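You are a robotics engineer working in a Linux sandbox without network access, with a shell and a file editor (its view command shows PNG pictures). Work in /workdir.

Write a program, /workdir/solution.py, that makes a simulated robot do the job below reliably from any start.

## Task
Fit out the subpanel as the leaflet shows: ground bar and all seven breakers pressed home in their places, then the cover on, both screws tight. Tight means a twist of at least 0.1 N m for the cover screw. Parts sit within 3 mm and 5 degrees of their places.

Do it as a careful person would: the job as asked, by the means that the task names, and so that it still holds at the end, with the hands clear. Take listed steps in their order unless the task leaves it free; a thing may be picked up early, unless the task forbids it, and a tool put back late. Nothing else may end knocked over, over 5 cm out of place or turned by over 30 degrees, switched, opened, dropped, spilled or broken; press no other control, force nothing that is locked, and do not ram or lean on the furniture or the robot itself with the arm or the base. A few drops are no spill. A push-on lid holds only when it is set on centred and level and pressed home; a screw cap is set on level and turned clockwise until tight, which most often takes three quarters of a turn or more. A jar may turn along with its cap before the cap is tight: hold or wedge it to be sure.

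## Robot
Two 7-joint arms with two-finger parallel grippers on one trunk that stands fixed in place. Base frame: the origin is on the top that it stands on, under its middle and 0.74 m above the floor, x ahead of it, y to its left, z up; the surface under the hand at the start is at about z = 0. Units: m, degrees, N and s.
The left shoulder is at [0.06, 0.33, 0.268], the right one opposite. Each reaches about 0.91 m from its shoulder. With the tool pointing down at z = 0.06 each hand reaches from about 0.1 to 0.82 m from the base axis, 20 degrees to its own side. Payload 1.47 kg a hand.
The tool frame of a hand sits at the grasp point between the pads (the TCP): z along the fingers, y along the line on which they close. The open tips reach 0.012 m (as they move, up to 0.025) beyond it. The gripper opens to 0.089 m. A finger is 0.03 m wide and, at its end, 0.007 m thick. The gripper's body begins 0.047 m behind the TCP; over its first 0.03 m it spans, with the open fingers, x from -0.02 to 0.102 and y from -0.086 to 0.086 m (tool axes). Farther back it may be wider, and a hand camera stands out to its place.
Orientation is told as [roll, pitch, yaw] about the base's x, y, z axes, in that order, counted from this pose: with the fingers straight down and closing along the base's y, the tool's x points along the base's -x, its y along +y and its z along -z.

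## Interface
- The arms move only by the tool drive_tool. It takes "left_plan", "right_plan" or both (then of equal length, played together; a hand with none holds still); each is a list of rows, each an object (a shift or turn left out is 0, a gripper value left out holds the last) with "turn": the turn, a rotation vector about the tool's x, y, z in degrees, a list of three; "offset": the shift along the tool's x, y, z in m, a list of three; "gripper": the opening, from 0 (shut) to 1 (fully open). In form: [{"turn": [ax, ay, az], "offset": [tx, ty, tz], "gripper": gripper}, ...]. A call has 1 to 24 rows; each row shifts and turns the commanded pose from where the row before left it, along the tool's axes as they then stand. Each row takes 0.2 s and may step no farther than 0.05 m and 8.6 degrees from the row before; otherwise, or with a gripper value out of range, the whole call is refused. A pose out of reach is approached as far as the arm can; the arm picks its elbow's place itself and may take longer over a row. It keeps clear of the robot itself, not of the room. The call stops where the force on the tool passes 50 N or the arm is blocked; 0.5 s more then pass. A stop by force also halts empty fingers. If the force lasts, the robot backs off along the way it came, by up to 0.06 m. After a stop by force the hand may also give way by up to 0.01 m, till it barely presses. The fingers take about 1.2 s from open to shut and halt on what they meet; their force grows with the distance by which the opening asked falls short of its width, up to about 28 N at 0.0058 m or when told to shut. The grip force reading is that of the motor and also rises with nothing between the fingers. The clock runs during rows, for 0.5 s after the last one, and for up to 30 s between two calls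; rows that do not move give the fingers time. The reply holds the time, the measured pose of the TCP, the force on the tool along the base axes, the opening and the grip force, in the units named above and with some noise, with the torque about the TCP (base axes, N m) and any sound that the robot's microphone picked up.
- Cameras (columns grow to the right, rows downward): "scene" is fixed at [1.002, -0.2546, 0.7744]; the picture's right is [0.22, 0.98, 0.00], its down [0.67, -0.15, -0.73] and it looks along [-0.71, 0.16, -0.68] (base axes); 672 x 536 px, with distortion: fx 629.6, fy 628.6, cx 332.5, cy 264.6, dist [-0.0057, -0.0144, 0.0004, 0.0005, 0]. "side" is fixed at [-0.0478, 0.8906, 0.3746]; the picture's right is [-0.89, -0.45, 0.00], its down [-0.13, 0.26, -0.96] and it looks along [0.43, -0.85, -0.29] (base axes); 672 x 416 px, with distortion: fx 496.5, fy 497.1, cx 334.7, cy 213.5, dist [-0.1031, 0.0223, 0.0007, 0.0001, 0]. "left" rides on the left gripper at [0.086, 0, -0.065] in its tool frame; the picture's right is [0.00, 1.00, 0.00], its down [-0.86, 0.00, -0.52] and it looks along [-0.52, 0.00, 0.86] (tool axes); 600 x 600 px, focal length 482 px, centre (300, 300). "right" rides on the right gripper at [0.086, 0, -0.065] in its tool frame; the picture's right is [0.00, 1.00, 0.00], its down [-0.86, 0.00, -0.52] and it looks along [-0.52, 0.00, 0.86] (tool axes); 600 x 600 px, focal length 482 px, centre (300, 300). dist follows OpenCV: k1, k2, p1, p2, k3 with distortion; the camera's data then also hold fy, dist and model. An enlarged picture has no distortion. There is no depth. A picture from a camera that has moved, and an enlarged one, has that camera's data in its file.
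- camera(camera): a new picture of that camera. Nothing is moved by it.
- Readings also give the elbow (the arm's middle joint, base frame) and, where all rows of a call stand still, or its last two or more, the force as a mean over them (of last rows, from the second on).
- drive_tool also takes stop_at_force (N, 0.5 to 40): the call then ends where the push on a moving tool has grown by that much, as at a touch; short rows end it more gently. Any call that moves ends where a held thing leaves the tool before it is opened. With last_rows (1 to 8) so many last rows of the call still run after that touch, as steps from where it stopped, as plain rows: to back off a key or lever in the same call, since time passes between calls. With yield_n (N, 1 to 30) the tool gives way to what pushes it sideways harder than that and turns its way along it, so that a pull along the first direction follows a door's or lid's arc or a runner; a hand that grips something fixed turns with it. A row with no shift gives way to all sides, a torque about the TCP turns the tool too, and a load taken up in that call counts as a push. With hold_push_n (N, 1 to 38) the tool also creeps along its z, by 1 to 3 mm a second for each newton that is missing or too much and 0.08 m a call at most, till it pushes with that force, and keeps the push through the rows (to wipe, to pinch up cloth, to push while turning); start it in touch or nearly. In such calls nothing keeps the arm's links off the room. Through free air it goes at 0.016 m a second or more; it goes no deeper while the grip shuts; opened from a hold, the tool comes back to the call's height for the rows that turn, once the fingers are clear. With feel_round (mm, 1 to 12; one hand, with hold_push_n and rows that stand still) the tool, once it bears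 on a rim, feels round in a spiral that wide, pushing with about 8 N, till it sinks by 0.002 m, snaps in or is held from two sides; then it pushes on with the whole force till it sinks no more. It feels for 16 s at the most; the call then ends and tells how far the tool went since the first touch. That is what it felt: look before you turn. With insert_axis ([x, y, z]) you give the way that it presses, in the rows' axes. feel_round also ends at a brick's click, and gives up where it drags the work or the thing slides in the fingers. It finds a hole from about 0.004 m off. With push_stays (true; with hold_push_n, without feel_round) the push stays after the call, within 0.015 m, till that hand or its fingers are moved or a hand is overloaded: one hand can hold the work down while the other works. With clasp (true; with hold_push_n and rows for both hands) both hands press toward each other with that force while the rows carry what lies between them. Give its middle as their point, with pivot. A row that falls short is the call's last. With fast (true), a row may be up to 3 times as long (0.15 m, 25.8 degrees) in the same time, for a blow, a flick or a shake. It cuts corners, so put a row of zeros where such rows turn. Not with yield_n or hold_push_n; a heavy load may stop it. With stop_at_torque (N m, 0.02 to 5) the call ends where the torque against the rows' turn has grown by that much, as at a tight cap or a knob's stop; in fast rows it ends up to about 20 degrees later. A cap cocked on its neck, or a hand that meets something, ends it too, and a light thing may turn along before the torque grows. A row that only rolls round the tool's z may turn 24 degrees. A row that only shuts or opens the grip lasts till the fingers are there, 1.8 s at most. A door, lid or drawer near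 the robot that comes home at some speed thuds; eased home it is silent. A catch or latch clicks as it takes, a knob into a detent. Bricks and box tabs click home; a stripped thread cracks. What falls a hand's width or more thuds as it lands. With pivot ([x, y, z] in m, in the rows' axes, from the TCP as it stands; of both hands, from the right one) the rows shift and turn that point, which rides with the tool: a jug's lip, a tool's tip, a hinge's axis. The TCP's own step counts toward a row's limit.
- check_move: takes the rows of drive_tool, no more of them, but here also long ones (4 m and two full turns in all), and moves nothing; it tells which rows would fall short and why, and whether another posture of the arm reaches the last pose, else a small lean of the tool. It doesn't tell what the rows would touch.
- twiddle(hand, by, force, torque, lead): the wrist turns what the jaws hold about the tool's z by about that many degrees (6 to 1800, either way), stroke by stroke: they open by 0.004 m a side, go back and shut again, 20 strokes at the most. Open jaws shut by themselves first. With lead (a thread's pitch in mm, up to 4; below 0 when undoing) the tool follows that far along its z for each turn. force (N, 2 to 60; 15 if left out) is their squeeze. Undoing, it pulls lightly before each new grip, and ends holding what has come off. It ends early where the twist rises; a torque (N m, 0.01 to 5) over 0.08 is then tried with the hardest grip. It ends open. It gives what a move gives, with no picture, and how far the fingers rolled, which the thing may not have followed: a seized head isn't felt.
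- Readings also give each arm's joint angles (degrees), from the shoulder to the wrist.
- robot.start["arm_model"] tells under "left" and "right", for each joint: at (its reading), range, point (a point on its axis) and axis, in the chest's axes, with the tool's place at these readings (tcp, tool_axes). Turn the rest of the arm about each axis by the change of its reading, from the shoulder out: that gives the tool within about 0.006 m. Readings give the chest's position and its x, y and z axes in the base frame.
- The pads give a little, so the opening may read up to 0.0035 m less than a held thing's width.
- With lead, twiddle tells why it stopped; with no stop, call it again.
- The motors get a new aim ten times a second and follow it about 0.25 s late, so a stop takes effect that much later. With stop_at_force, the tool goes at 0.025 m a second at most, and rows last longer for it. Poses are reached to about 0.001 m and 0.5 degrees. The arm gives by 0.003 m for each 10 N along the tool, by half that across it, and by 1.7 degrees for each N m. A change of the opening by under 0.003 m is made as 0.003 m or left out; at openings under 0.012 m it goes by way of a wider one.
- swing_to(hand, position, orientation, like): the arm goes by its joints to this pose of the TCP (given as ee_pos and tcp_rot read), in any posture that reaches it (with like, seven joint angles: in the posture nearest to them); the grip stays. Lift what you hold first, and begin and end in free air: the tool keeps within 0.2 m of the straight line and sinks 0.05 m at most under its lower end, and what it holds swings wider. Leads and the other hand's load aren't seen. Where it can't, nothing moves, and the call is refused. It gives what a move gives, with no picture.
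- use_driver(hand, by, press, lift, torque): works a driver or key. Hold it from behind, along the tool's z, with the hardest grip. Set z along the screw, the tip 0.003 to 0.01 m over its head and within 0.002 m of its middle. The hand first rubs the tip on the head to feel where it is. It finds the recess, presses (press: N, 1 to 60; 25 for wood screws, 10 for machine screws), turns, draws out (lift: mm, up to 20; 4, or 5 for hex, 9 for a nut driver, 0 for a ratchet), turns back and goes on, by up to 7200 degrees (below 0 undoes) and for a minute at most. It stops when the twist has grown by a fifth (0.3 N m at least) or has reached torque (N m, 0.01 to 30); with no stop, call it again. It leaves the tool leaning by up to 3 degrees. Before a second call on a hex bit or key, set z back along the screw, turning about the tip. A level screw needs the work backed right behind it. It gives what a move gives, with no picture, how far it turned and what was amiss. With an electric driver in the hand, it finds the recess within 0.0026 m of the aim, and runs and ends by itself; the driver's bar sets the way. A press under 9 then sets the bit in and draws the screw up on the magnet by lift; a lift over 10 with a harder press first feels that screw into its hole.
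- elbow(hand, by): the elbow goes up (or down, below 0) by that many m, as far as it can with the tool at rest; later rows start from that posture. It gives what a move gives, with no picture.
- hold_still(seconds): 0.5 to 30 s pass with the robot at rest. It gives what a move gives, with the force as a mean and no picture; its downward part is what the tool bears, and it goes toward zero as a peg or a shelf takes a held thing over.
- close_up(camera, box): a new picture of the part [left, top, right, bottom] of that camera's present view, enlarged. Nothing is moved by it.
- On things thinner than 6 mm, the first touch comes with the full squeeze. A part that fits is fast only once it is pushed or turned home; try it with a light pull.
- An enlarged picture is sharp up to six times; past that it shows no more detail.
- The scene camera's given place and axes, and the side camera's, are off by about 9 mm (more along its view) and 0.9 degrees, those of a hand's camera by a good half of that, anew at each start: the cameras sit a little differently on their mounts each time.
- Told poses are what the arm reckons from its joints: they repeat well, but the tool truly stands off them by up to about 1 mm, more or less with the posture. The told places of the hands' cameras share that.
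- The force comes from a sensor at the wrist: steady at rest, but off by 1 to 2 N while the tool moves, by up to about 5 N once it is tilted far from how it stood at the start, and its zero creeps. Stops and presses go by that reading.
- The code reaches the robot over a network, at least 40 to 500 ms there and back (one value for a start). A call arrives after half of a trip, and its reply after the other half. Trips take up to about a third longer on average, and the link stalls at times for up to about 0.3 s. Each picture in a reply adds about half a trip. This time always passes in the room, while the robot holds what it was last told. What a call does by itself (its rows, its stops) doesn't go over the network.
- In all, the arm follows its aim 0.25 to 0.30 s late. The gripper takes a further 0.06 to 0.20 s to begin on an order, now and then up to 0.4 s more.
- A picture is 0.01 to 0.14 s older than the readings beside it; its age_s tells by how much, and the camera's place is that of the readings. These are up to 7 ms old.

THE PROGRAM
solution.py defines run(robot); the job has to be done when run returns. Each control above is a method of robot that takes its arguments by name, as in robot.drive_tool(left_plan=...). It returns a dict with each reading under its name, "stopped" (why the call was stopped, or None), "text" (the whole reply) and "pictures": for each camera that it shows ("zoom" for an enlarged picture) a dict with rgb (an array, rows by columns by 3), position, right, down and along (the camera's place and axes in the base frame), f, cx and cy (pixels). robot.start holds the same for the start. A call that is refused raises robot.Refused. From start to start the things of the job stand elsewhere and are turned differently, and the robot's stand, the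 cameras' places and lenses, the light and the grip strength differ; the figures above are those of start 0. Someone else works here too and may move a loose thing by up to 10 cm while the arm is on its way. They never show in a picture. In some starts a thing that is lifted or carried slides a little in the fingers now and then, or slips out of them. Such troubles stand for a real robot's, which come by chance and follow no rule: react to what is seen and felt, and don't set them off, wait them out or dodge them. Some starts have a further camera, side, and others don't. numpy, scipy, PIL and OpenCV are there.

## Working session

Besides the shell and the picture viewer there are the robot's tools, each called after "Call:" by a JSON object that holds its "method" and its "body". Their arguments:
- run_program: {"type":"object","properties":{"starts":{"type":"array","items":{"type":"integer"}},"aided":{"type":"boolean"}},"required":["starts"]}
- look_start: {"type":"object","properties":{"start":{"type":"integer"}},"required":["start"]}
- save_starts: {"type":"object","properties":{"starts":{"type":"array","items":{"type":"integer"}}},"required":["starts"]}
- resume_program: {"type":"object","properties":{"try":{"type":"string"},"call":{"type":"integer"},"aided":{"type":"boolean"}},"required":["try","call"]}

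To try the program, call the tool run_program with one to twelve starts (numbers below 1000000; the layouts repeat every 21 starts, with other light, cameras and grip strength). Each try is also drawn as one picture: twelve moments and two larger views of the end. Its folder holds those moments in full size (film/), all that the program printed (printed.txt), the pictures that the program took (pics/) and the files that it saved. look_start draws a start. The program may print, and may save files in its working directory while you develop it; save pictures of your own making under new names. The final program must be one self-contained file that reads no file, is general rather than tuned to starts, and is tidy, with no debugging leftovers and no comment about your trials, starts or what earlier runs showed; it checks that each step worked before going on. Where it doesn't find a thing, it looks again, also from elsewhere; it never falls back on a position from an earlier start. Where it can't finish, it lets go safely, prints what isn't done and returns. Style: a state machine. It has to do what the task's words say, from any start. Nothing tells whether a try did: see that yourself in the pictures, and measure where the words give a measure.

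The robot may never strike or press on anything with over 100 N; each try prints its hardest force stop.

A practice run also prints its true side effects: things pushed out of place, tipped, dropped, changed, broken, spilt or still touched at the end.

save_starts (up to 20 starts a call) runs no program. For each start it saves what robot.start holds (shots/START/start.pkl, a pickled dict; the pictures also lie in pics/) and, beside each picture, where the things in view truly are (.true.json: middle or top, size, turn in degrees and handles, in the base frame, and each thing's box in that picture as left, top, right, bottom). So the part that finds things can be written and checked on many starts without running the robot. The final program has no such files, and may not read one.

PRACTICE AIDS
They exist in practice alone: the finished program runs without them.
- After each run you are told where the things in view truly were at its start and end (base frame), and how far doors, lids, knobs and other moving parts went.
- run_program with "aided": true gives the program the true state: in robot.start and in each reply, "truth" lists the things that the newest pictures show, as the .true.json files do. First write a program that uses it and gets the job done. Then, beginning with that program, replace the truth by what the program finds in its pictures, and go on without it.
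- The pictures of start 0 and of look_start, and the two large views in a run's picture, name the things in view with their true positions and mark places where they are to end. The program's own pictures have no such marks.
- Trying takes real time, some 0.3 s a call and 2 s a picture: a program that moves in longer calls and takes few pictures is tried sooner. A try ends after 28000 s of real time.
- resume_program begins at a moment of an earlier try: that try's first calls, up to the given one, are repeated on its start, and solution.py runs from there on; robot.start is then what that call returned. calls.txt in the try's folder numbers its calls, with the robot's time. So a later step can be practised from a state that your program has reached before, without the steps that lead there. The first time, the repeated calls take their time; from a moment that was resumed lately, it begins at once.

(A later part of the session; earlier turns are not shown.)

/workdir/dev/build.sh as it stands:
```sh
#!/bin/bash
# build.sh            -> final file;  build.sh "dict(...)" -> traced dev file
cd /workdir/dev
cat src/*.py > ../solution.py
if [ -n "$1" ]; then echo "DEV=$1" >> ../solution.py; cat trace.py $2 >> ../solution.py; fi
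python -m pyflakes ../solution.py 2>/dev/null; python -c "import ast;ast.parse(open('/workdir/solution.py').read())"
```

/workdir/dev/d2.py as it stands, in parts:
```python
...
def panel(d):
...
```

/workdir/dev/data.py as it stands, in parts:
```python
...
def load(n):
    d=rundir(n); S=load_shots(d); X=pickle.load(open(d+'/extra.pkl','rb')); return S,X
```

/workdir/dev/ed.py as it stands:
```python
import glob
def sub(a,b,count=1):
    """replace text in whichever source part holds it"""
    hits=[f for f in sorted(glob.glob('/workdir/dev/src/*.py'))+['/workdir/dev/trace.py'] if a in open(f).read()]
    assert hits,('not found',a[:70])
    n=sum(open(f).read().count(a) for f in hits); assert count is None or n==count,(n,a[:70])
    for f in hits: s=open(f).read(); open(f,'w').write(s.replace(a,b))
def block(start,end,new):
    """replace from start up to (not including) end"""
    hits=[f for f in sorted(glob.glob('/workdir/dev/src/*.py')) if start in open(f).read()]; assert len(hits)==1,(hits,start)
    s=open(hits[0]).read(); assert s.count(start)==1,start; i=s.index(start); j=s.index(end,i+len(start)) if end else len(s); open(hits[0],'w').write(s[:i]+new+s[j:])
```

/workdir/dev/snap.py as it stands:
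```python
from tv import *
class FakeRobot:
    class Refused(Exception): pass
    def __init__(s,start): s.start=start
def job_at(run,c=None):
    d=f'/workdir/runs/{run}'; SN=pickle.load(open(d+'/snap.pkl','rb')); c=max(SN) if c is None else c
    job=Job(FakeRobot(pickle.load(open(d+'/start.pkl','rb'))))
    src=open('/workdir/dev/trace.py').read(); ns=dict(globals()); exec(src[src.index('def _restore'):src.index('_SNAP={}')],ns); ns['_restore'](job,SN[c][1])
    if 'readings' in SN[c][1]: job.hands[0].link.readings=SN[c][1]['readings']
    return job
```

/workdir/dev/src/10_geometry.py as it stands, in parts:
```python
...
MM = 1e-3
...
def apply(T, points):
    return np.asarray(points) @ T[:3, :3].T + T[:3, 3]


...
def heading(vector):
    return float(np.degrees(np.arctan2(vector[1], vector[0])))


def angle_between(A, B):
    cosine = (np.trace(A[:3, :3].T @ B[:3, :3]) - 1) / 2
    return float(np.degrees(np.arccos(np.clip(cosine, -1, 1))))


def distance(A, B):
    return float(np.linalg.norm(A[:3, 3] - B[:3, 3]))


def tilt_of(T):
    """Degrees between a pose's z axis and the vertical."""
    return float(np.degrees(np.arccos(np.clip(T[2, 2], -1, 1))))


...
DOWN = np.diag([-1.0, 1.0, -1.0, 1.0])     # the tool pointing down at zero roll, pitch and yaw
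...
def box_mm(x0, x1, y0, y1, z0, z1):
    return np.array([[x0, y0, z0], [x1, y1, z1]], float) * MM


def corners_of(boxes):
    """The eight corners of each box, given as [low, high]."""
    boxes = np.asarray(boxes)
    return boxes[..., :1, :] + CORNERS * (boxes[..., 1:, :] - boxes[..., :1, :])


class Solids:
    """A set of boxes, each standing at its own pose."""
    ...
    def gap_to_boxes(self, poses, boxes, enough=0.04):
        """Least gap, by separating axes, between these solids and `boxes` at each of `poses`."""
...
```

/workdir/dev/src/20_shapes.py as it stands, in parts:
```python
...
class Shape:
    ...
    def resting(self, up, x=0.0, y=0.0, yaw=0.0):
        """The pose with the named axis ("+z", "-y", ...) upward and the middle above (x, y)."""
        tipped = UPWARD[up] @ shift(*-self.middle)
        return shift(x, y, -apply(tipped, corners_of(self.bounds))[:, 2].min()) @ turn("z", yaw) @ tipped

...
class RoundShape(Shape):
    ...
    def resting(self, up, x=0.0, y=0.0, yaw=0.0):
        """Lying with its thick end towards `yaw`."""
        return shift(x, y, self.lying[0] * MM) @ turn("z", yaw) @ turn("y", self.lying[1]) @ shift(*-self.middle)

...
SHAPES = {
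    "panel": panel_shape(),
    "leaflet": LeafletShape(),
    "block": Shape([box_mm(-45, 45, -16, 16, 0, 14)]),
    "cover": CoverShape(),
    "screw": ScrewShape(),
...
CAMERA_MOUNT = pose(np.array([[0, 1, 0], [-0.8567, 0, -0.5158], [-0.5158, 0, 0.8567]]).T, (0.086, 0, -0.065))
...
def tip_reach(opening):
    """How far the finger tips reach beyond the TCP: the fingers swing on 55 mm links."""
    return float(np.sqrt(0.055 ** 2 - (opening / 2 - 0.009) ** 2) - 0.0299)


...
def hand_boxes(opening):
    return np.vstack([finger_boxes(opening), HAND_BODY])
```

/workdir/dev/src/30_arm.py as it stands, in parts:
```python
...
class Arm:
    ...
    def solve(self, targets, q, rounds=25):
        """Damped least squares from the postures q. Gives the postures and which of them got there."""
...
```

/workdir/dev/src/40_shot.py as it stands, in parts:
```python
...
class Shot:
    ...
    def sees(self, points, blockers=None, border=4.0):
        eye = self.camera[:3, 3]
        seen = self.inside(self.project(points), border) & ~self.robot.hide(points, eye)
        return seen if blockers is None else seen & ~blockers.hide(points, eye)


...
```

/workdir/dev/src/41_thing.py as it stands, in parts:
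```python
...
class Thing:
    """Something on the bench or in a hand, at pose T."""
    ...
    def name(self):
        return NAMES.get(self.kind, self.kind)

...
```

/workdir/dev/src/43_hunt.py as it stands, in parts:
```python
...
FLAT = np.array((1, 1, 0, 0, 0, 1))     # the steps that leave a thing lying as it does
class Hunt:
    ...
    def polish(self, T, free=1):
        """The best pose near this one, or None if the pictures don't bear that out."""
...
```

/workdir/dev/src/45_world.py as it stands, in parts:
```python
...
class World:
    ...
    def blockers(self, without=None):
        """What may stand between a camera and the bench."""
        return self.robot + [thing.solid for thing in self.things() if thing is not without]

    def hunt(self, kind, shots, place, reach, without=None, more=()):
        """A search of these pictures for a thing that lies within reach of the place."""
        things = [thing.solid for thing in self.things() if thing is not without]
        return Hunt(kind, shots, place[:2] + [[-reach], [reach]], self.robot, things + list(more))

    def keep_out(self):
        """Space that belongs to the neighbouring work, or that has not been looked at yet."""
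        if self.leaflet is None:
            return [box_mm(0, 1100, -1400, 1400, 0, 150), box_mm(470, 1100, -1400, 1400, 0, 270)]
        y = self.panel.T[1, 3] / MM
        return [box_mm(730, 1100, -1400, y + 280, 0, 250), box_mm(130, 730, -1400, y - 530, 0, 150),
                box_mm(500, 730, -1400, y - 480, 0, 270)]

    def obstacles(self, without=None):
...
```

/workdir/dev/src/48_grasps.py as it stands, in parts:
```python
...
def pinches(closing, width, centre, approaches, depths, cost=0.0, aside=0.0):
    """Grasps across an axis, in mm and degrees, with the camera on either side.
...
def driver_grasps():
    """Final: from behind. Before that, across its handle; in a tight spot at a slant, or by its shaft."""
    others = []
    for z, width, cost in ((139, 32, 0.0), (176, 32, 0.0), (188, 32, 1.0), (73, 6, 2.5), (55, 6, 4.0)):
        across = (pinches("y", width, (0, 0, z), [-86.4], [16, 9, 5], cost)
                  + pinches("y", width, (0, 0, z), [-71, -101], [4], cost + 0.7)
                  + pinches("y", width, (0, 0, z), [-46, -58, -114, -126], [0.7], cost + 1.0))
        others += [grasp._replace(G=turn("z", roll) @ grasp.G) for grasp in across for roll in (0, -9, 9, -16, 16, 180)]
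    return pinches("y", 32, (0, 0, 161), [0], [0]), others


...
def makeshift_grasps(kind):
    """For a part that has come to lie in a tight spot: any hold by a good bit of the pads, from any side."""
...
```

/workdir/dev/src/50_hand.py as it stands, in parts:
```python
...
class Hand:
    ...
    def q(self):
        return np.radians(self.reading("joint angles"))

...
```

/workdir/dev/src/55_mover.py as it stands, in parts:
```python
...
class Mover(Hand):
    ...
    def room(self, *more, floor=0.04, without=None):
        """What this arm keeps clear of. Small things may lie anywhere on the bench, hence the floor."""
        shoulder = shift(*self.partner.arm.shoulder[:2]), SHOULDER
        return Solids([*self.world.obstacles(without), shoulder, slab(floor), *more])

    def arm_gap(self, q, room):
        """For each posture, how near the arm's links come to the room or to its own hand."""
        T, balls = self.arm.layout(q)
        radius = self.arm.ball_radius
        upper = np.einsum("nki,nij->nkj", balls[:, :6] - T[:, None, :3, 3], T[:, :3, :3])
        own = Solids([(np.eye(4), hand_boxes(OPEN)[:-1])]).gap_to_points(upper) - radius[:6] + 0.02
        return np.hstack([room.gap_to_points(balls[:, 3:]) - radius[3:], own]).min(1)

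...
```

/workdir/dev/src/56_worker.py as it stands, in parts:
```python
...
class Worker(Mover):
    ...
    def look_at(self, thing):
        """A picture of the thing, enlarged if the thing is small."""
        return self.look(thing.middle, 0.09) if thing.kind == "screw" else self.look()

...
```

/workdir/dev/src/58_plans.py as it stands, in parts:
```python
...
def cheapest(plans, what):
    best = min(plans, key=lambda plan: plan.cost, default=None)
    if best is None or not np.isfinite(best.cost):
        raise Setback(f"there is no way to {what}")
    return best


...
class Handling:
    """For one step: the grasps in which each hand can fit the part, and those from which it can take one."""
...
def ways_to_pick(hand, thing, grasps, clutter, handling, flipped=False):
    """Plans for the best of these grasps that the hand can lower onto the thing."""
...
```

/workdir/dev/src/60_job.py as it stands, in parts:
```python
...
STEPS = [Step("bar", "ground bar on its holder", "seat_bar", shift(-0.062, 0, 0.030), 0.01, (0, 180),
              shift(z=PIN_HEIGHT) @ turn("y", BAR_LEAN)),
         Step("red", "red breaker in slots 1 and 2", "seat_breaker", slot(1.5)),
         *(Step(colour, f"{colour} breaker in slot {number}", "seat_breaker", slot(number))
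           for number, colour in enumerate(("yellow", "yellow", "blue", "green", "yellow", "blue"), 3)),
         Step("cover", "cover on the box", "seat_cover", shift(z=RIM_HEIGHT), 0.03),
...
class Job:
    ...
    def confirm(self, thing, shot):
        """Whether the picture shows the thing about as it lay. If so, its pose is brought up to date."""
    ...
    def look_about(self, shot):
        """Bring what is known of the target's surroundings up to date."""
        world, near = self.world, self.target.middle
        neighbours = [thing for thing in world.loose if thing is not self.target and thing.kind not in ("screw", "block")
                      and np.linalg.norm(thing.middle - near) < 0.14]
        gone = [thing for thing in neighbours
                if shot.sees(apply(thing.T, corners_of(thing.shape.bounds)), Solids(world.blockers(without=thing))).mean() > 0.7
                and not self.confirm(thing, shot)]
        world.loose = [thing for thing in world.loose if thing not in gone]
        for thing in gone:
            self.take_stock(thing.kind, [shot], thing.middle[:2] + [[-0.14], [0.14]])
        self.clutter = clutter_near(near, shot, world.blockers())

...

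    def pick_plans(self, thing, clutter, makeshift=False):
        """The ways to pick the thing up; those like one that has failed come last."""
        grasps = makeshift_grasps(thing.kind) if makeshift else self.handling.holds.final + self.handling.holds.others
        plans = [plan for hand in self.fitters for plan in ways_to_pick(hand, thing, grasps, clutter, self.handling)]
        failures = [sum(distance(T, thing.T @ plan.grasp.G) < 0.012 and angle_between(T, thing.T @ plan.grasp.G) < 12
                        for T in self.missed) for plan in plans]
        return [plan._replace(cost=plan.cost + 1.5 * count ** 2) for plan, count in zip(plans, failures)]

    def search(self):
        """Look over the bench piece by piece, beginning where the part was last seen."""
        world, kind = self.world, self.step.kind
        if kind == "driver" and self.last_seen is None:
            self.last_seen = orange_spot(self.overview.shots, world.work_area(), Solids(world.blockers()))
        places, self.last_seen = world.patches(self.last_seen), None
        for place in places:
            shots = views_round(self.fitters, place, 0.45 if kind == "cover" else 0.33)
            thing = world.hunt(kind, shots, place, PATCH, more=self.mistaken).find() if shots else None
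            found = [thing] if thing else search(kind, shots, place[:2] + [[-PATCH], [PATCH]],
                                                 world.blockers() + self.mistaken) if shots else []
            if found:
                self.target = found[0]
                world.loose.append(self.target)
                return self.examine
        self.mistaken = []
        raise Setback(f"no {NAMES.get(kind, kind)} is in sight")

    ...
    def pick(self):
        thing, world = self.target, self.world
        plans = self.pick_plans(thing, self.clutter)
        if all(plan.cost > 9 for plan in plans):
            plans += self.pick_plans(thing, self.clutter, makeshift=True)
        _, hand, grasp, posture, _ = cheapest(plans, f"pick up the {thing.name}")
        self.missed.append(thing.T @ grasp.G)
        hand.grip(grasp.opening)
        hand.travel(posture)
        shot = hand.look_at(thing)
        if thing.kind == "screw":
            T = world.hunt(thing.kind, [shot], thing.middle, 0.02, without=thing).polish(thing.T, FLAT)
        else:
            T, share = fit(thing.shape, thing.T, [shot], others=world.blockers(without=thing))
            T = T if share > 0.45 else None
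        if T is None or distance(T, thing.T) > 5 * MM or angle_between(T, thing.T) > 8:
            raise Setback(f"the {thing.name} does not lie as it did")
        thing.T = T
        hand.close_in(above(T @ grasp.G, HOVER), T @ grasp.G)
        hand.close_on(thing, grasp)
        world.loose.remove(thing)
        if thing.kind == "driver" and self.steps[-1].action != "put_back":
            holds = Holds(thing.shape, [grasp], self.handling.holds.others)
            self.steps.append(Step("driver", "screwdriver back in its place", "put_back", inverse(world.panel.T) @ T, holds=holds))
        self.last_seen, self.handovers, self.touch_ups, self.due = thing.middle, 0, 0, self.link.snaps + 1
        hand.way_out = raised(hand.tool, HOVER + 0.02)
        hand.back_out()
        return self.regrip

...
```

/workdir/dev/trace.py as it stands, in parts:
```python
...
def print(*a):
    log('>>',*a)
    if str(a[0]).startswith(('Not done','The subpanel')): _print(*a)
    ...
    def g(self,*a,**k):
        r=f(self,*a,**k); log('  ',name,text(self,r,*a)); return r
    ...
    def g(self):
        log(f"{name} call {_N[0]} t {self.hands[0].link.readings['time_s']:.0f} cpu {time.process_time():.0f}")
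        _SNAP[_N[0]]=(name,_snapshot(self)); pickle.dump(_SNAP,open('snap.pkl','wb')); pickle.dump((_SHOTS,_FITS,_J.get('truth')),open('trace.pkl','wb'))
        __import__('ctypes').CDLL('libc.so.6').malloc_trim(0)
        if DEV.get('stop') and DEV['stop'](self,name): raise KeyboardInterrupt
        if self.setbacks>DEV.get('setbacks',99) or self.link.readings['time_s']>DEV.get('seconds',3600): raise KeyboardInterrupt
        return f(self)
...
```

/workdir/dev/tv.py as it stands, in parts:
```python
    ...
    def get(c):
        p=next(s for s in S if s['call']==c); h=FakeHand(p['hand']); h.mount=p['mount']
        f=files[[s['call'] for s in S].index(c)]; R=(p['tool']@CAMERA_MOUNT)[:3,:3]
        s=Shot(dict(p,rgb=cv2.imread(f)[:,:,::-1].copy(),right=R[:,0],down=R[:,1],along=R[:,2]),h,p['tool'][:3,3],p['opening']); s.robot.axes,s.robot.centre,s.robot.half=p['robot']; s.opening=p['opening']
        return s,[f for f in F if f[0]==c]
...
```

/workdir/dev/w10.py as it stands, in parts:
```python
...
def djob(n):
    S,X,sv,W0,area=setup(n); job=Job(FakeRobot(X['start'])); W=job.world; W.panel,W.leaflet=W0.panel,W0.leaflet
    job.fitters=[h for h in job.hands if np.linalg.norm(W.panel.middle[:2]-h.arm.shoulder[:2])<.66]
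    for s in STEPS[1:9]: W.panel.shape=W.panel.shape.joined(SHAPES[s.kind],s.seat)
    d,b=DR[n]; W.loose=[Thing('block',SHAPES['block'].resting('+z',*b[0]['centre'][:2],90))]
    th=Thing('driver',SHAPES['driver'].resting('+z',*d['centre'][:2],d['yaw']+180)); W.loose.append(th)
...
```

```bash
cd /workdir; for r in 041_start65 041_start68 042_start90 042_start88; do echo == $r; awk '/Done: far screw in its hole/{f=1} f' runs/$r/log.txt | grep -E "close_on|locate_load|^>>|set_down" | cut -c1-150 | head -14; done
```

```text
== 041_start65
>> Done: far screw in its hole.
>> Setback: there is no way to pick up the screwdriver.
   close_on left driver 6.3/6.0 at [210.3 248.   31.4] lean 29 G [-21.7   3.4  63.2] r[-0. 66. -9.] F[-0.3  0.3  0.5]
   fit locate_load driver pic783 share 0.83 d[ 0.1 -0.2 -0.8] a1.2
   locate_load left by left d[0.5 0.  0.6] a1.2 trust 0.0
>> Setback: the left arm was stopped on its way: stopped (left hand): the held thing left the tool; the commanded pose is now the measured one.
   close_on left driver 33.3/32.0 at [413.3  76.5  25.1] lean 0 G [ -8.6   0.  176.5] r[180.  -86.4   0. ] F[-0.1  0.3  0.1]
   fit locate_load driver pic808 share 0.68 d[-0.7 -0.8  1.7] a0.7
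   fit locate_load driver pic808 share 0.68 d[-0.8 -0.9  1.7] a0.6
   fit locate_load driver pic808 share 0.67 d[-0.7 -0.8  6.7] a0.7
   fit locate_load driver pic808 share 0.61 d[1.2 1.8 3.3] a2.3
   fit locate_load driver pic808 share 0.69 d[-3.7 -4.9  1.7] a0.7
   fit locate_load driver pic808 share 0.71 d[-0.8 -1.  -3.3] a0.6
   fit locate_load driver pic808 share 0.16 d[ 1.6  2.3 -3.2] a2.0
== 041_start68
>> Done: far screw in its hole.
   close_on left driver 33.6/32.0 at [204.7 461.7  37. ] lean 32 G [-19.5   5.6 188.7] r[180. -58. -16.] F[-0.1 -0.5  0.4]
   fit locate_load driver pic818 share 0.46 d[-0.7  0.7  2.5] a1.9
   fit locate_load driver pic818 share 0.45 d[-0.7  1.6  2.7] a2.0
   fit locate_load driver pic818 share 0.77 d[ 0.3 -0.  -0.2] a3.1
   fit locate_load driver pic818 share 0.55 d[ 0.2  2.9 -0.4] a3.1
   fit locate_load driver pic818 share 0.57 d[ 0.7 -0.1 -4.1] a2.3
   fit locate_load driver pic818 share 0.59 d[ 1.4  1.  -6.6] a3.3
   fit locate_load driver pic818 share 0.49 d[ 0.  -5.9  0.1] a1.4
   fit locate_load driver pic818 share 0.52 d[-1.7 -1.2  4.2] a3.3
   fit locate_load driver pic818 share 0.53 d[ 2.2  0.6 -3.1] a3.7
   locate_load left by left d[0.1 0.2 5.2] a3.1 trust 0.0
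   fit locate_load driver pic822 share 0.69 d[ 0.2  0.1 -0.2] a0.3
   fit locate_load driver pic822 share 0.68 d[-2.1 -0.7  1. ] a0.6
== 042_start90
>> Done: far screw in its hole.
   close_on left driver 6.1/6.0 at [194.  255.4  32.1] lean 28 G [-22.    0.   63.2] r[ 0. 66.  0.] F[ 0.6 -0.1  0.6]
   fit locate_load driver pic724 share 0.33 d[ 0.5  0.1 -0. ] a0.6
   fit locate_load driver pic724 share 0.46 d[-0.8 -2.3  5.3] a0.6
   fit locate_load driver pic724 share 0.30 d[1.  0.6 0.1] a1.0
   fit locate_load driver pic724 share 0.19 d[-0.2  0.  -0.9] a0.6
   fit locate_load driver pic724 share 0.67 d[-0.3 -3.   3. ] a1.4
   fit locate_load driver pic724 share 0.48 d[0.2 1.1 1.3] a1.7
   fit locate_load driver pic724 share 0.35 d[-0.6  1.2 -0.2] a0.6
   fit locate_load driver pic724 share 0.78 d[ 0.   1.7 -1.2] a0.9
   fit locate_load driver pic724 share 0.20 d[-0.3  0.1  1.5] a3.2
   locate_load left by left d[2.3 0.2 6.1] a9.1 trust 0.0
   fit locate_load driver pic730 share 0.82 d[-0.3  0.6  0.1] a0.6
   locate_load left by left d[ 0.4 -0.5  0. ] a0.6 trust 0.0
== 042_start88
>> Done: far screw in its hole.
   close_on left driver 34.0/32.0 at [183.1 432.7  37.3] lean 29 G [-20.1   3.2 188.7] r[180. -58.  -9.] F[ 0.5  0.3 -0.4]
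   fit locate_load driver pic724 share 0.51 d[0.7 0.3 0.2] a0.3
   fit locate_load driver pic724 share 0.50 d[-0.7  0.5  0.6] a0.9
   fit locate_load driver pic724 share 0.54 d[-0.3  3.   6.5] a2.0
   fit locate_load driver pic724 share 0.45 d[-0.1 -1.4  2.9] a0.3
   fit locate_load driver pic724 share 0.50 d[ 1.8  4.7 -2.1] a0.3
   fit locate_load driver pic724 share 0.56 d[ 0.3 -1.6 -1.6] a1.7
   fit locate_load driver pic724 share 0.56 d[-0.2 -1.8 -0.6] a2.8
   fit locate_load driver pic724 share 0.52 d[-0.9 -0.7  1.9] a1.1
   fit locate_load driver pic724 share 0.18 d[-0.7  0.4  3.1] a0.5
   locate_load UNSEEN
set_down call 724 t 1449 cpu 180
>> Setback: the left arm was stopped on its way: stopped (left hand): the held thing left the tool; the commanded pose is now the measured one.
```

```bash
cd /workdir/dev; cat > e22.py <<'E'
from ed import *
block('    def pick_plans(self','    def search(self):','''    def pick_plans(self, thing, clutter, thorough=False):
        """The ways to pick the thing up; those like one that has failed come last.

        Where the usual ones are all awkward, a `thorough` search adds a flipped wrist and makeshift grasps.
        """
        holds, plans = self.handling.holds, []
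        for makeshift, flipped, good_enough in ((False, False, 6), (False, True, 9), (True, False, 14), (True, True, 0)):
            grasps = makeshift_grasps(thing.kind) if makeshift else holds.final + holds.others
            for hand in self.fitters:
                for plan in ways_to_pick(hand, thing, grasps, clutter, self.handling, flipped):
                    T = thing.T @ plan.grasp.G
                    failures = sum(distance(T, tried) < 0.012 and angle_between(T, tried) < 12 for tried in self.missed)
                    plans.append(plan._replace(cost=plan.cost + 1.5 * failures ** 2 + flipped))
            if not thorough or any(plan.cost < good_enough for plan in plans):
                break
        return plans

''')
sub('''        plans = self.pick_plans(thing, self.clutter)
        if all(plan.cost > 9 for plan in plans):
            plans += self.pick_plans(thing, self.clutter, makeshift=True)
        _, hand, grasp, posture, _ = cheapest(plans, f"pick up the {thing.name}")
''','''        _, hand, grasp, posture, _ = cheapest(self.pick_plans(thing, self.clutter, True), f"pick up the {thing.name}")
''')
sub('''        shot = hand.look_at(thing)
        if thing.kind == "screw":
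            T = world.hunt(thing.kind, [shot], thing.middle, 0.02, without=thing).polish(thing.T, FLAT)
        else:
''','''        shot = hand.look_at(thing)
        if self.share_in_view(thing, shot) < 0.5 and thing.kind == "screw":
            T = thing.T
        elif thing.kind == "screw":
            T = world.hunt(thing.kind, [shot], thing.middle, 0.02, without=thing).polish(thing.T, FLAT)
        else:
''')
sub('''        gone = [thing for thing in neighbours
                if shot.sees(apply(thing.T, corners_of(thing.shape.bounds)), Solids(world.blockers(without=thing))).mean() > 0.7
                and not self.confirm(thing, shot)]
''','''        gone = [thing for thing in neighbours if world.share_in_view(thing, shot) > 0.7 and not self.confirm(thing, shot)]
''')
sub('''        if self.share_in_view(thing, shot) < 0.5 and thing.kind == "screw":
            T = thing.T
        elif thing.kind == "screw":
            T = world.hunt(thing.kind, [shot], thing.middle, 0.02, without=thing).polish(thing.T, FLAT)
''','''        if thing.kind == "screw":
            hidden = world.share_in_view(thing, shot) < 0.6
            T = thing.T if hidden else world.hunt(thing.kind, [shot], thing.middle, 0.02, without=thing).polish(thing.T, FLAT)
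''')
sub('''    def hunt(self, kind, shots, place, reach''','''    def share_in_view(self, thing, shot):
        return shot.sees(apply(thing.T, corners_of(thing.shape.bounds)), Solids(self.blockers(without=thing))).mean()

    def hunt(self, kind, shots, place, reach''')
sub('''        y = self.panel.T[1, 3] / MM
        return [box_mm(730, 1100, -1400, y + 280, 0, 250), box_mm(130, 730, -1400, y - 530, 0, 150),
                box_mm(500, 730, -1400, y - 480, 0, 270)]
''','''        x, y = self.panel.T[:2, 3] / MM
        return [box_mm(730, 1100, -1400, y + 280, 0, 250), box_mm(130, 730, -1400, y - 530, 0, 150),
                box_mm(500, 730, -1400, y - 480, 0, 270), box_mm(x - 130, x + 130, -1400, y - 455, 0, 60)]
''')
sub('''    return pinches("y", 32, (0, 0, 161), [0], [0]), others
''','''    cameras = [(grasp.G @ CAMERA_MOUNT)[:3, 3] - (0, 0, 0.15) for grasp in others]
    end_on = [np.hypot(x, y) < 0.47 * abs(z) for x, y, z in cameras]        # such a view tells little of how it is held
    return pinches("y", 32, (0, 0, 161), [0], [0]), [grasp._replace(cost=grasp.cost + 3 * poor) for grasp, poor in zip(others, end_on)]
''')
E
python e22.py; ./build.sh; cat > a5.py <<'E'
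from w10 import *
def ang(g):
    c=(g.G@CAMERA_MOUNT)[:3,3]; return np.degrees(np.arccos(abs((np.array((0,0,.15))-c)[2])/np.linalg.norm(np.array((0,0,.15))-c)))
for n in range(21):
    job,th=djob(n); P=sorted(job.pick_plans(th,[],True),key=lambda p:p.cost); p=P[0]
    print(n,(th.middle*1000).round()[:2],f"{p.hand.name} {p.cost:4.1f} z{(apply(p.grasp.G,(0,0,tip_reach(.032)))*1000).round()[2]:.0f} lean{tilt_of(th.T@p.grasp.G@DOWN):.0f} v{ang(p.grasp):.0f}",np.degrees(p.posture).round(),flush=True)
E
python a5.py
```

```text
0 [ 215. -126.] left  2.8 z139 lean9 v44 [ 76.   7.  -1. 133. -14.  41.  10.]
1 [206. 143.] right  3.2 z138 lean9 v43 [ 79.  16.  -0. 123. -12.  35. 148.]
2 [217. 289.] left  9.7 z175 lean22 v76 [ -52.  -16.  -12.  167. -154.  -41.   -2.]
3 [ 215. -102.] left  3.5 z140 lean22 v31 [ 81.  10.  -1. 129. -24.  53.   1.]
4 [172. 348.] left  6.7 z176 lean30 v90 [-114.  -48.   53.  166.   42.   87.  158.]
5 [211. 378.] left  6.8 z176 lean32 v90 [-125.  -43.   55.  164.   48.   85.  156.]
6 [201. 297.] left  8.3 z175 lean22 v76 [ -57.  -14.  -10.  165. -155.  -43.   -8.]
7 [ 218. -115.] left  3.6 z139 lean16 v44 [ 78.   3.  -2. 140. -27.  35.   3.]
8 [174. 249.] left  8.5 z74 lean17 v85 [  1. -53.  54. 169.  35.  72. 103.]
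9 [206. 282.] left  8.1 z176 lean0 v59 [ -79.  -39.   46.  166. -143.  -49.   28.]
10 [220. -46.] left  3.5 z139 lean16 v44 [ 76.  -7.  -3. 151. -28.  35.   9.]
11 [ 223. -119.] left  3.7 z139 lean16 v44 [ 78.   5.  -2. 138. -26.  37.   7.]
12 [ 164. -135.] left  2.0 z138 lean0 v43 [ 75.   8.   0. 133.  -0.  40. -32.]
13 [195. -36.] right  2.3 z139 lean0 v45 [ 68.  -8.  -0. 150.  -0.  37. -22.]
14 [ 215. -147.] left  2.9 z139 lean9 v44 [ 76.  10.  -1. 130. -14.  40.   1.]
15 [220. 366.] left  7.2 z176 lean32 v90 [-121.  -46.   54.  166.   51.   87.  158.]
16 [159.  99.] left  5.8 z177 lean17 v42 [110. -45. -38. 170. -37.  71.  22.]
17 [147. 451.] left  4.9 z175 lean16 v33 [-48. -29.  -2. 168. -17.  52.  51.]
18 [176. 396.] left  5.9 z175 lean18 v76 [-110.  -51.   54.  165.   47.   78.  151.]
19 [178.  99.] right  2.4 z139 lean0 v45 [ 75.  13.  -0. 124.   0.  42.  -3.]
20 [160. 196.] right  4.9 z139 lean32 v75 [ 72.  20.   2. 122.  57.  25. -62.]
```

```bash
cd /workdir/dev; cat > a6.py <<'E'
from w10 import *
import json
for n in [int(a) for a in sys.argv[1:]]:
    seen={}
    for f in glob.glob(f'/workdir/shots/{n}/pics/*.true.json'):
        d=json.load(open(f)); L=d if isinstance(d,list) else d.get('things') or next(v for v in d.values() if isinstance(v,list))
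        for t in L:
            if t['name']=='cover screw': seen[tuple(np.round(t['centre'],3))]=t
    job,dr=djob(n); job.steps=STEPS[9:]; job.handling=Handling(job.step,job.hands,job.fitters); out=[]
    for c,t in seen.items():
        for way in (0,180):
            th=Thing('screw',SHAPES['screw'].resting('+z',*c[:2],t['yaw']+way)); P=sorted(job.pick_plans(th,[],True),key=lambda p:p.cost)
            p=P[0] if P else None
            out.append(f"({c[0]*1000:.0f},{c[1]*1000:.0f}) "+(f"{p.hand.name[0]} {p.cost:.1f} w{p.grasp.width*1000:.0f} l{tilt_of(th.T@p.grasp.G@DOWN):.0f}{'F' if p.posture[5]<0 else ''}" if P else 'NONE'))
    print(n,' | '.join(out),flush=True)
E
(python a6.py 0 1 2 3 4 5 6 7 8 9 10 > /tmp/o1 2>&1 &  python a6.py 11 12 13 14 15 16 17 18 19 20 > /tmp/o2 2>&1; wait); cat /tmp/o1 /tmp/o2
```

```text
0 (475,36) r 9.3 w10 l0 | (475,36) r 4.7 w10 l10 | (261,107) r 11.8 w24 l15 | (261,107) r 11.8 w24 l15
1 (288,419) l 11.4 w25 l8 | (288,419) l 4.8 w10 l0 | (304,57) l 9.8 w24 l0 | (304,57) l 7.1 w10 l0
2 (526,674) l 3.3 w10 l0 | (526,674) l 3.3 w10 l0 | (138,437) l 6.7 w10 l0F | (138,437) l 8.1 w10 l10F
3 (21,77) r 12.5 w25 l13 | (21,77) r 12.5 w25 l13 | (390,209) r 3.4 w10 l0 | (390,209) r 3.4 w10 l0
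4 (417,723) l 3.3 w10 l0 | (417,723) l 3.3 w10 l0 | (475,602) l 3.4 w10 l0 | (475,602) l 3.6 w10 l0
5 (346,821) l 3.3 w10 l0 | (346,821) l 3.3 w10 l0
6 (311,523) l 9.7 w24 l0 | (311,523) l 7.2 w10 l0 | (157,623) l 3.5 w10 l0 | (157,623) l 3.4 w10 l0
7 (522,200) r 3.3 w10 l0 | (522,200) l 3.3 w10 l0 | (120,16) r 12.1 w5 l44 | (120,16) r 11.2 w10 l15
8 (130,625) l 3.5 w10 l0 | (130,625) l 3.3 w10 l0 | (398,524) l 3.3 w10 l0 | (398,524) l 6.8 w10 l20
9 (138,207) l 7.5 w10 l0F | (138,207) l 6.8 w10 l0F | (455,446) l 4.0 w10 l0 | (455,446) l 10.3 w10 l0
10 (136,108) r 3.3 w10 l0 | (136,108) r 4.0 w10 l0 | (368,362) l 3.4 w10 l0 | (368,362) l 3.4 w10 l0
11 (477,40) l 7.2 w10 l0 | (477,40) l 7.1 w10 l0 | (128,165) r 4.8 w10 l0 | (128,165) r 5.8 w10 l20
12 (487,44) r 3.5 w10 l0 | (487,44) r 4.2 w10 l0 | (349,133) r 3.3 w10 l0 | (349,133) r 6.5 w10 l10
13 (98,37) NONE | (98,37) r 15.2 w18 l44 | (241,68) r 12.0 w19 l8 | (241,68) r 12.0 w19 l8
14 (279,282) r 3.7 w10 l0 | (279,282) r 3.4 w10 l0 | (233,216) r 4.1 w10 l0 | (233,216) r 3.3 w10 l0
15 (322,782) l 3.3 w10 l0 | (322,782) l 3.3 w10 l0
16 (408,330) l 10.0 w10 l0 | (408,330) l 4.9 w10 l0 | (145,238) l 9.8 w10 l10F | (145,238) l 7.4 w10 l0F
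17 (236,611) l 3.2 w10 l0 | (236,611) l 4.7 w10 l10 | (62,636) l 3.3 w10 l0 | (62,636) l 3.4 w10 l0
18 (194,652) l 6.4 w10 l10 | (194,652) l 3.3 w10 l0 | (146,570) l 5.1 w10 l0 | (146,570) l 4.2 w10 l0
19 (432,318) l 4.5 w10 l0 | (432,318) l 9.7 w24 l0 | (167,550) l 3.8 w10 l0 | (167,550) l 4.6 w10 l0
20 (212,538) l 3.6 w10 l0 | (212,538) l 4.2 w10 l0 | (241,489) l 4.4 w10 l0 | (241,489) l 4.0 w10 l0
```

```bash
cd /workdir; awk '/Done: cover/{f=1} f' runs/041_start76/log.txt | grep -E "close_on|^>>|^set_down|^pick" | cut -c1-170 | head -24; cd dev; ./build.sh "dict(setbacks=9)"; cp -r src src_bak_run044
```

```text
>> Done: cover on the box.
pick call 641 t 1042 cpu 104
   close_on right screw 24.3/24.0 at [228.9  71.3  26.4] lean 0 G [-21.7 -10.   15.2] r[-98.7   0.  -90. ] F[-0.5 -0.2  0.1]
set_down call 649 t 1058 cpu 105
pick call 665 t 1085 cpu 111
   close_on right screw 10.5/10.5 at [274.  287.6  25.7] lean 0 G [-18.6   0.   35.5] r[180.   81.3 180. ] F[-0.6 -0.3  0.5]
   close_on left screw 4.9/5.2 at [339.3 257.9 160.1] lean 43 G [  0.    0.  -14.7] r[0. 0. 0.] F[-0.3  0.3  0.2]
   close_on right screw 10.5/10.5 at [ 350.  -197.8  218.4] lean 79 G [ 0.  0. 40.] r[180.   0. 180.] F[-1.8 -2.4  0.3]
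>> Done: near screw in its hole.
pick call 745 t 1229 cpu 135
   close_on right screw 9.2/18.0 at [100.6  41.5  31.1] lean 30 G [-25.   -0.9  21.7] r[-144.2  -44.4  -30.8] F[-0.2 -0.5  0.8]
set_down call 756 t 1266 cpu 136
pick call 775 t 1307 cpu 142
   close_on left screw 10.8/10.5 at [ 221.6 -177.8   26. ] lean 0 G [-18.6   0.   35.5] r[180.   81.3 180. ] F[-0.2  0.3  0.3]
   close_on right screw 4.3/5.2 at [ 320.6 -208.2  184.5] lean 60 G [  0.    0.  -14.7] r[0. 0. 0.] F[-2.  -0.8  0.2]
   close_on left screw 10.8/10.5 at [ 402.7 -122.6  257.6] lean 114 G [ 0.  0. 40.] r[180.   0. 180.] F[0.  0.7 0.5]
>> Done: far screw in its hole.
pick call 863 t 1477 cpu 161
   close_on right driver 33.2/32.0 at [195.4   0.1  34.3] lean 0 G [-19.6   0.  140.2] r[180.  -86.4   0. ] F[-0.7 -1.2  0.4]
   close_on left driver 32.7/32.0 at [380.9 -59.9 254.3] lean 59 G [  0.    0.  185.7] r[180.   0.   0.] F[-0.3  0.2  1.4]
>> Setback: the screw does not go down.
>> Done: near screw tight.
>> Setback: the screw does not go down.
>> Done: far screw tight.
```

```bash
cd /workdir/dev; cat > a3.py <<'E'
from snap import *
job=job_at(sys.argv[1],int(sys.argv[2])); th=job.target; job.missed=[]; print(th.middle*1000,heading(th.T[:3,2]))
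for mk in (True,):
  P=sorted(job.pick_plans(th,[],mk),key=lambda p:p.cost); print(len(P))
  for p in P[:8]:
    T=th.T@p.grasp.G; q=p.hand.arm.solve(T[None],p.posture[None])[0]
    print(p.hand.name,round(p.cost,1),f'w{p.grasp.width*1000:.0f} play{p.grasp.play*1000:.0f} lean{tilt_of(T@DOWN):.0f} cam{heading(T[:3,0]):.0f}',(T[:3,3]*1000).round(),np.degrees(q[0]).round(),(p.hand.room(floor=-.05,without=th).gap_to_boxes(T[None],hand_boxes(p.grasp.opening),.03)*1000).round().min(),(p.hand.arm_gap(q,p.hand.room(floor=0))*1000).round())
E
python a3.py 041_start76 745; python - <<'E'
import json,glob
for f in glob.glob('/workdir/shots/13/pics/*.true.json'):
    d=json.load(open(f)); L=d if isinstance(d,list) else d.get('things') or next(v for v in d.values() if isinstance(v,list))
    print([t for t in L if t['name']=='cover screw'][:2])
E
```

```text
[97.51 37.34  4.25] 58.105575961071686
14
right 13.7 w18 play14 lean30 cam33 [101.  42.  30.] [ 73.  20.   1. 128.  22.  58.  24.] 7.0 [82.]
left 14.0 w18 play14 lean30 cam33 [101.  42.  30.] [ 66.  -5.   4. 164.  67.  32.  41.] 7.0 [76.]
left 14.7 w10 play14 lean44 cam-122 [106.  51.  30.] [ 35.  26.  -6. 169. -78. -48. -21.] 4.0 [31.]
left 15.0 w10 play14 lean44 cam58 [106.  51.  30.] [  3. -15.  61. 172. 105.  50.  26.] 3.0 [48.]
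left 15.0 w10 play14 lean44 cam-122 [106.  51.  30.] [   3.  -15.   61.  172.  105.   50. -154.] 4.0 [48.]
right 16.0 w18 play7 lean30 cam33 [101.  42.  30.] [ 73.  20.   1. 128.  22.  58.  24.] 7.0 [82.]
left 16.2 w18 play7 lean30 cam33 [101.  42.  30.] [ 66.  -5.   4. 164.  67.  32.  41.] 7.0 [76.]
left 16.9 w18 play14 lean30 cam33 [101.  42.  30.] [  50.   20.   -5.  148. -119.  -36. -160.] 7.0 [72.]
[{'name': 'cover screw', 'centre': [0.098, 0.037, 0.004], 'size': [0.011, 0.011, 0.024], 'yaw': 177.0, 'tilt': 81, 'foot_top_z': [-0.004, 0.012]}, {'name': 'cover screw', 'centre': [0.241, 0.068, 0.004], 'size': [0.011, 0.011, 0.024], 'yaw': 144.0, 'tilt': 81, 'foot_top_z': [-0.004, 0.012], 'box': [344, 203, 350, 212]}]
[{'name': 'cover screw', 'centre': [0.098, 0.037, 0.004], 'size': [0.011, 0.011, 0.024], 'yaw': 177.0, 'tilt': 81, 'foot_top_z': [-0.004, 0.012], 'box': [221, 261, 234, 266]}, {'name': 'cover screw', 'centre': [0.241, 0.068, 0.004], 'size': [0.011, 0.011, 0.024], 'yaw': 144.0, 'tilt': 81, 'foot_top_z': [-0.004, 0.012]}]
[{'name': 'cover screw', 'centre': [0.098, 0.037, 0.004], 'size': [0.011, 0.011, 0.024], 'yaw': 177.0, 'tilt': 81, 'foot_top_z': [-0.004, 0.012]}, {'name': 'cover screw', 'centre': [0.241, 0.068, 0.004], 'size': [0.011, 0.011, 0.024], 'yaw': 144.0, 'tilt': 81, 'foot_top_z': [-0.004, 0.012]}]
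[{'name': 'cover screw', 'centre': [0.098, 0.037, 0.004], 'size': [0.011, 0.011, 0.024], 'yaw': 177.0, 'tilt': 81, 'foot_top_z': [-0.004, 0.012]}, {'name': 'cover screw', 'centre': [0.241, 0.068, 0.004], 'size': [0.011, 0.011, 0.024], 'yaw': 144.0, 'tilt': 81, 'foot_top_z': [-0.004, 0.012]}]
```

```bash
cd /workdir; tail -3 solution.py | cut -c1-100; grep -n "^DEV=" solution.py
```

```text
    except KeyboardInterrupt: _print('dev stop')
    except Exception: log(traceback.format_exc()); _print('CRASH')
    finally: pickle.dump((_SHOTS,_FITS,_J.get('truth')),open('trace.pkl','wb'))
2922:DEV=dict(setbacks=9)
```

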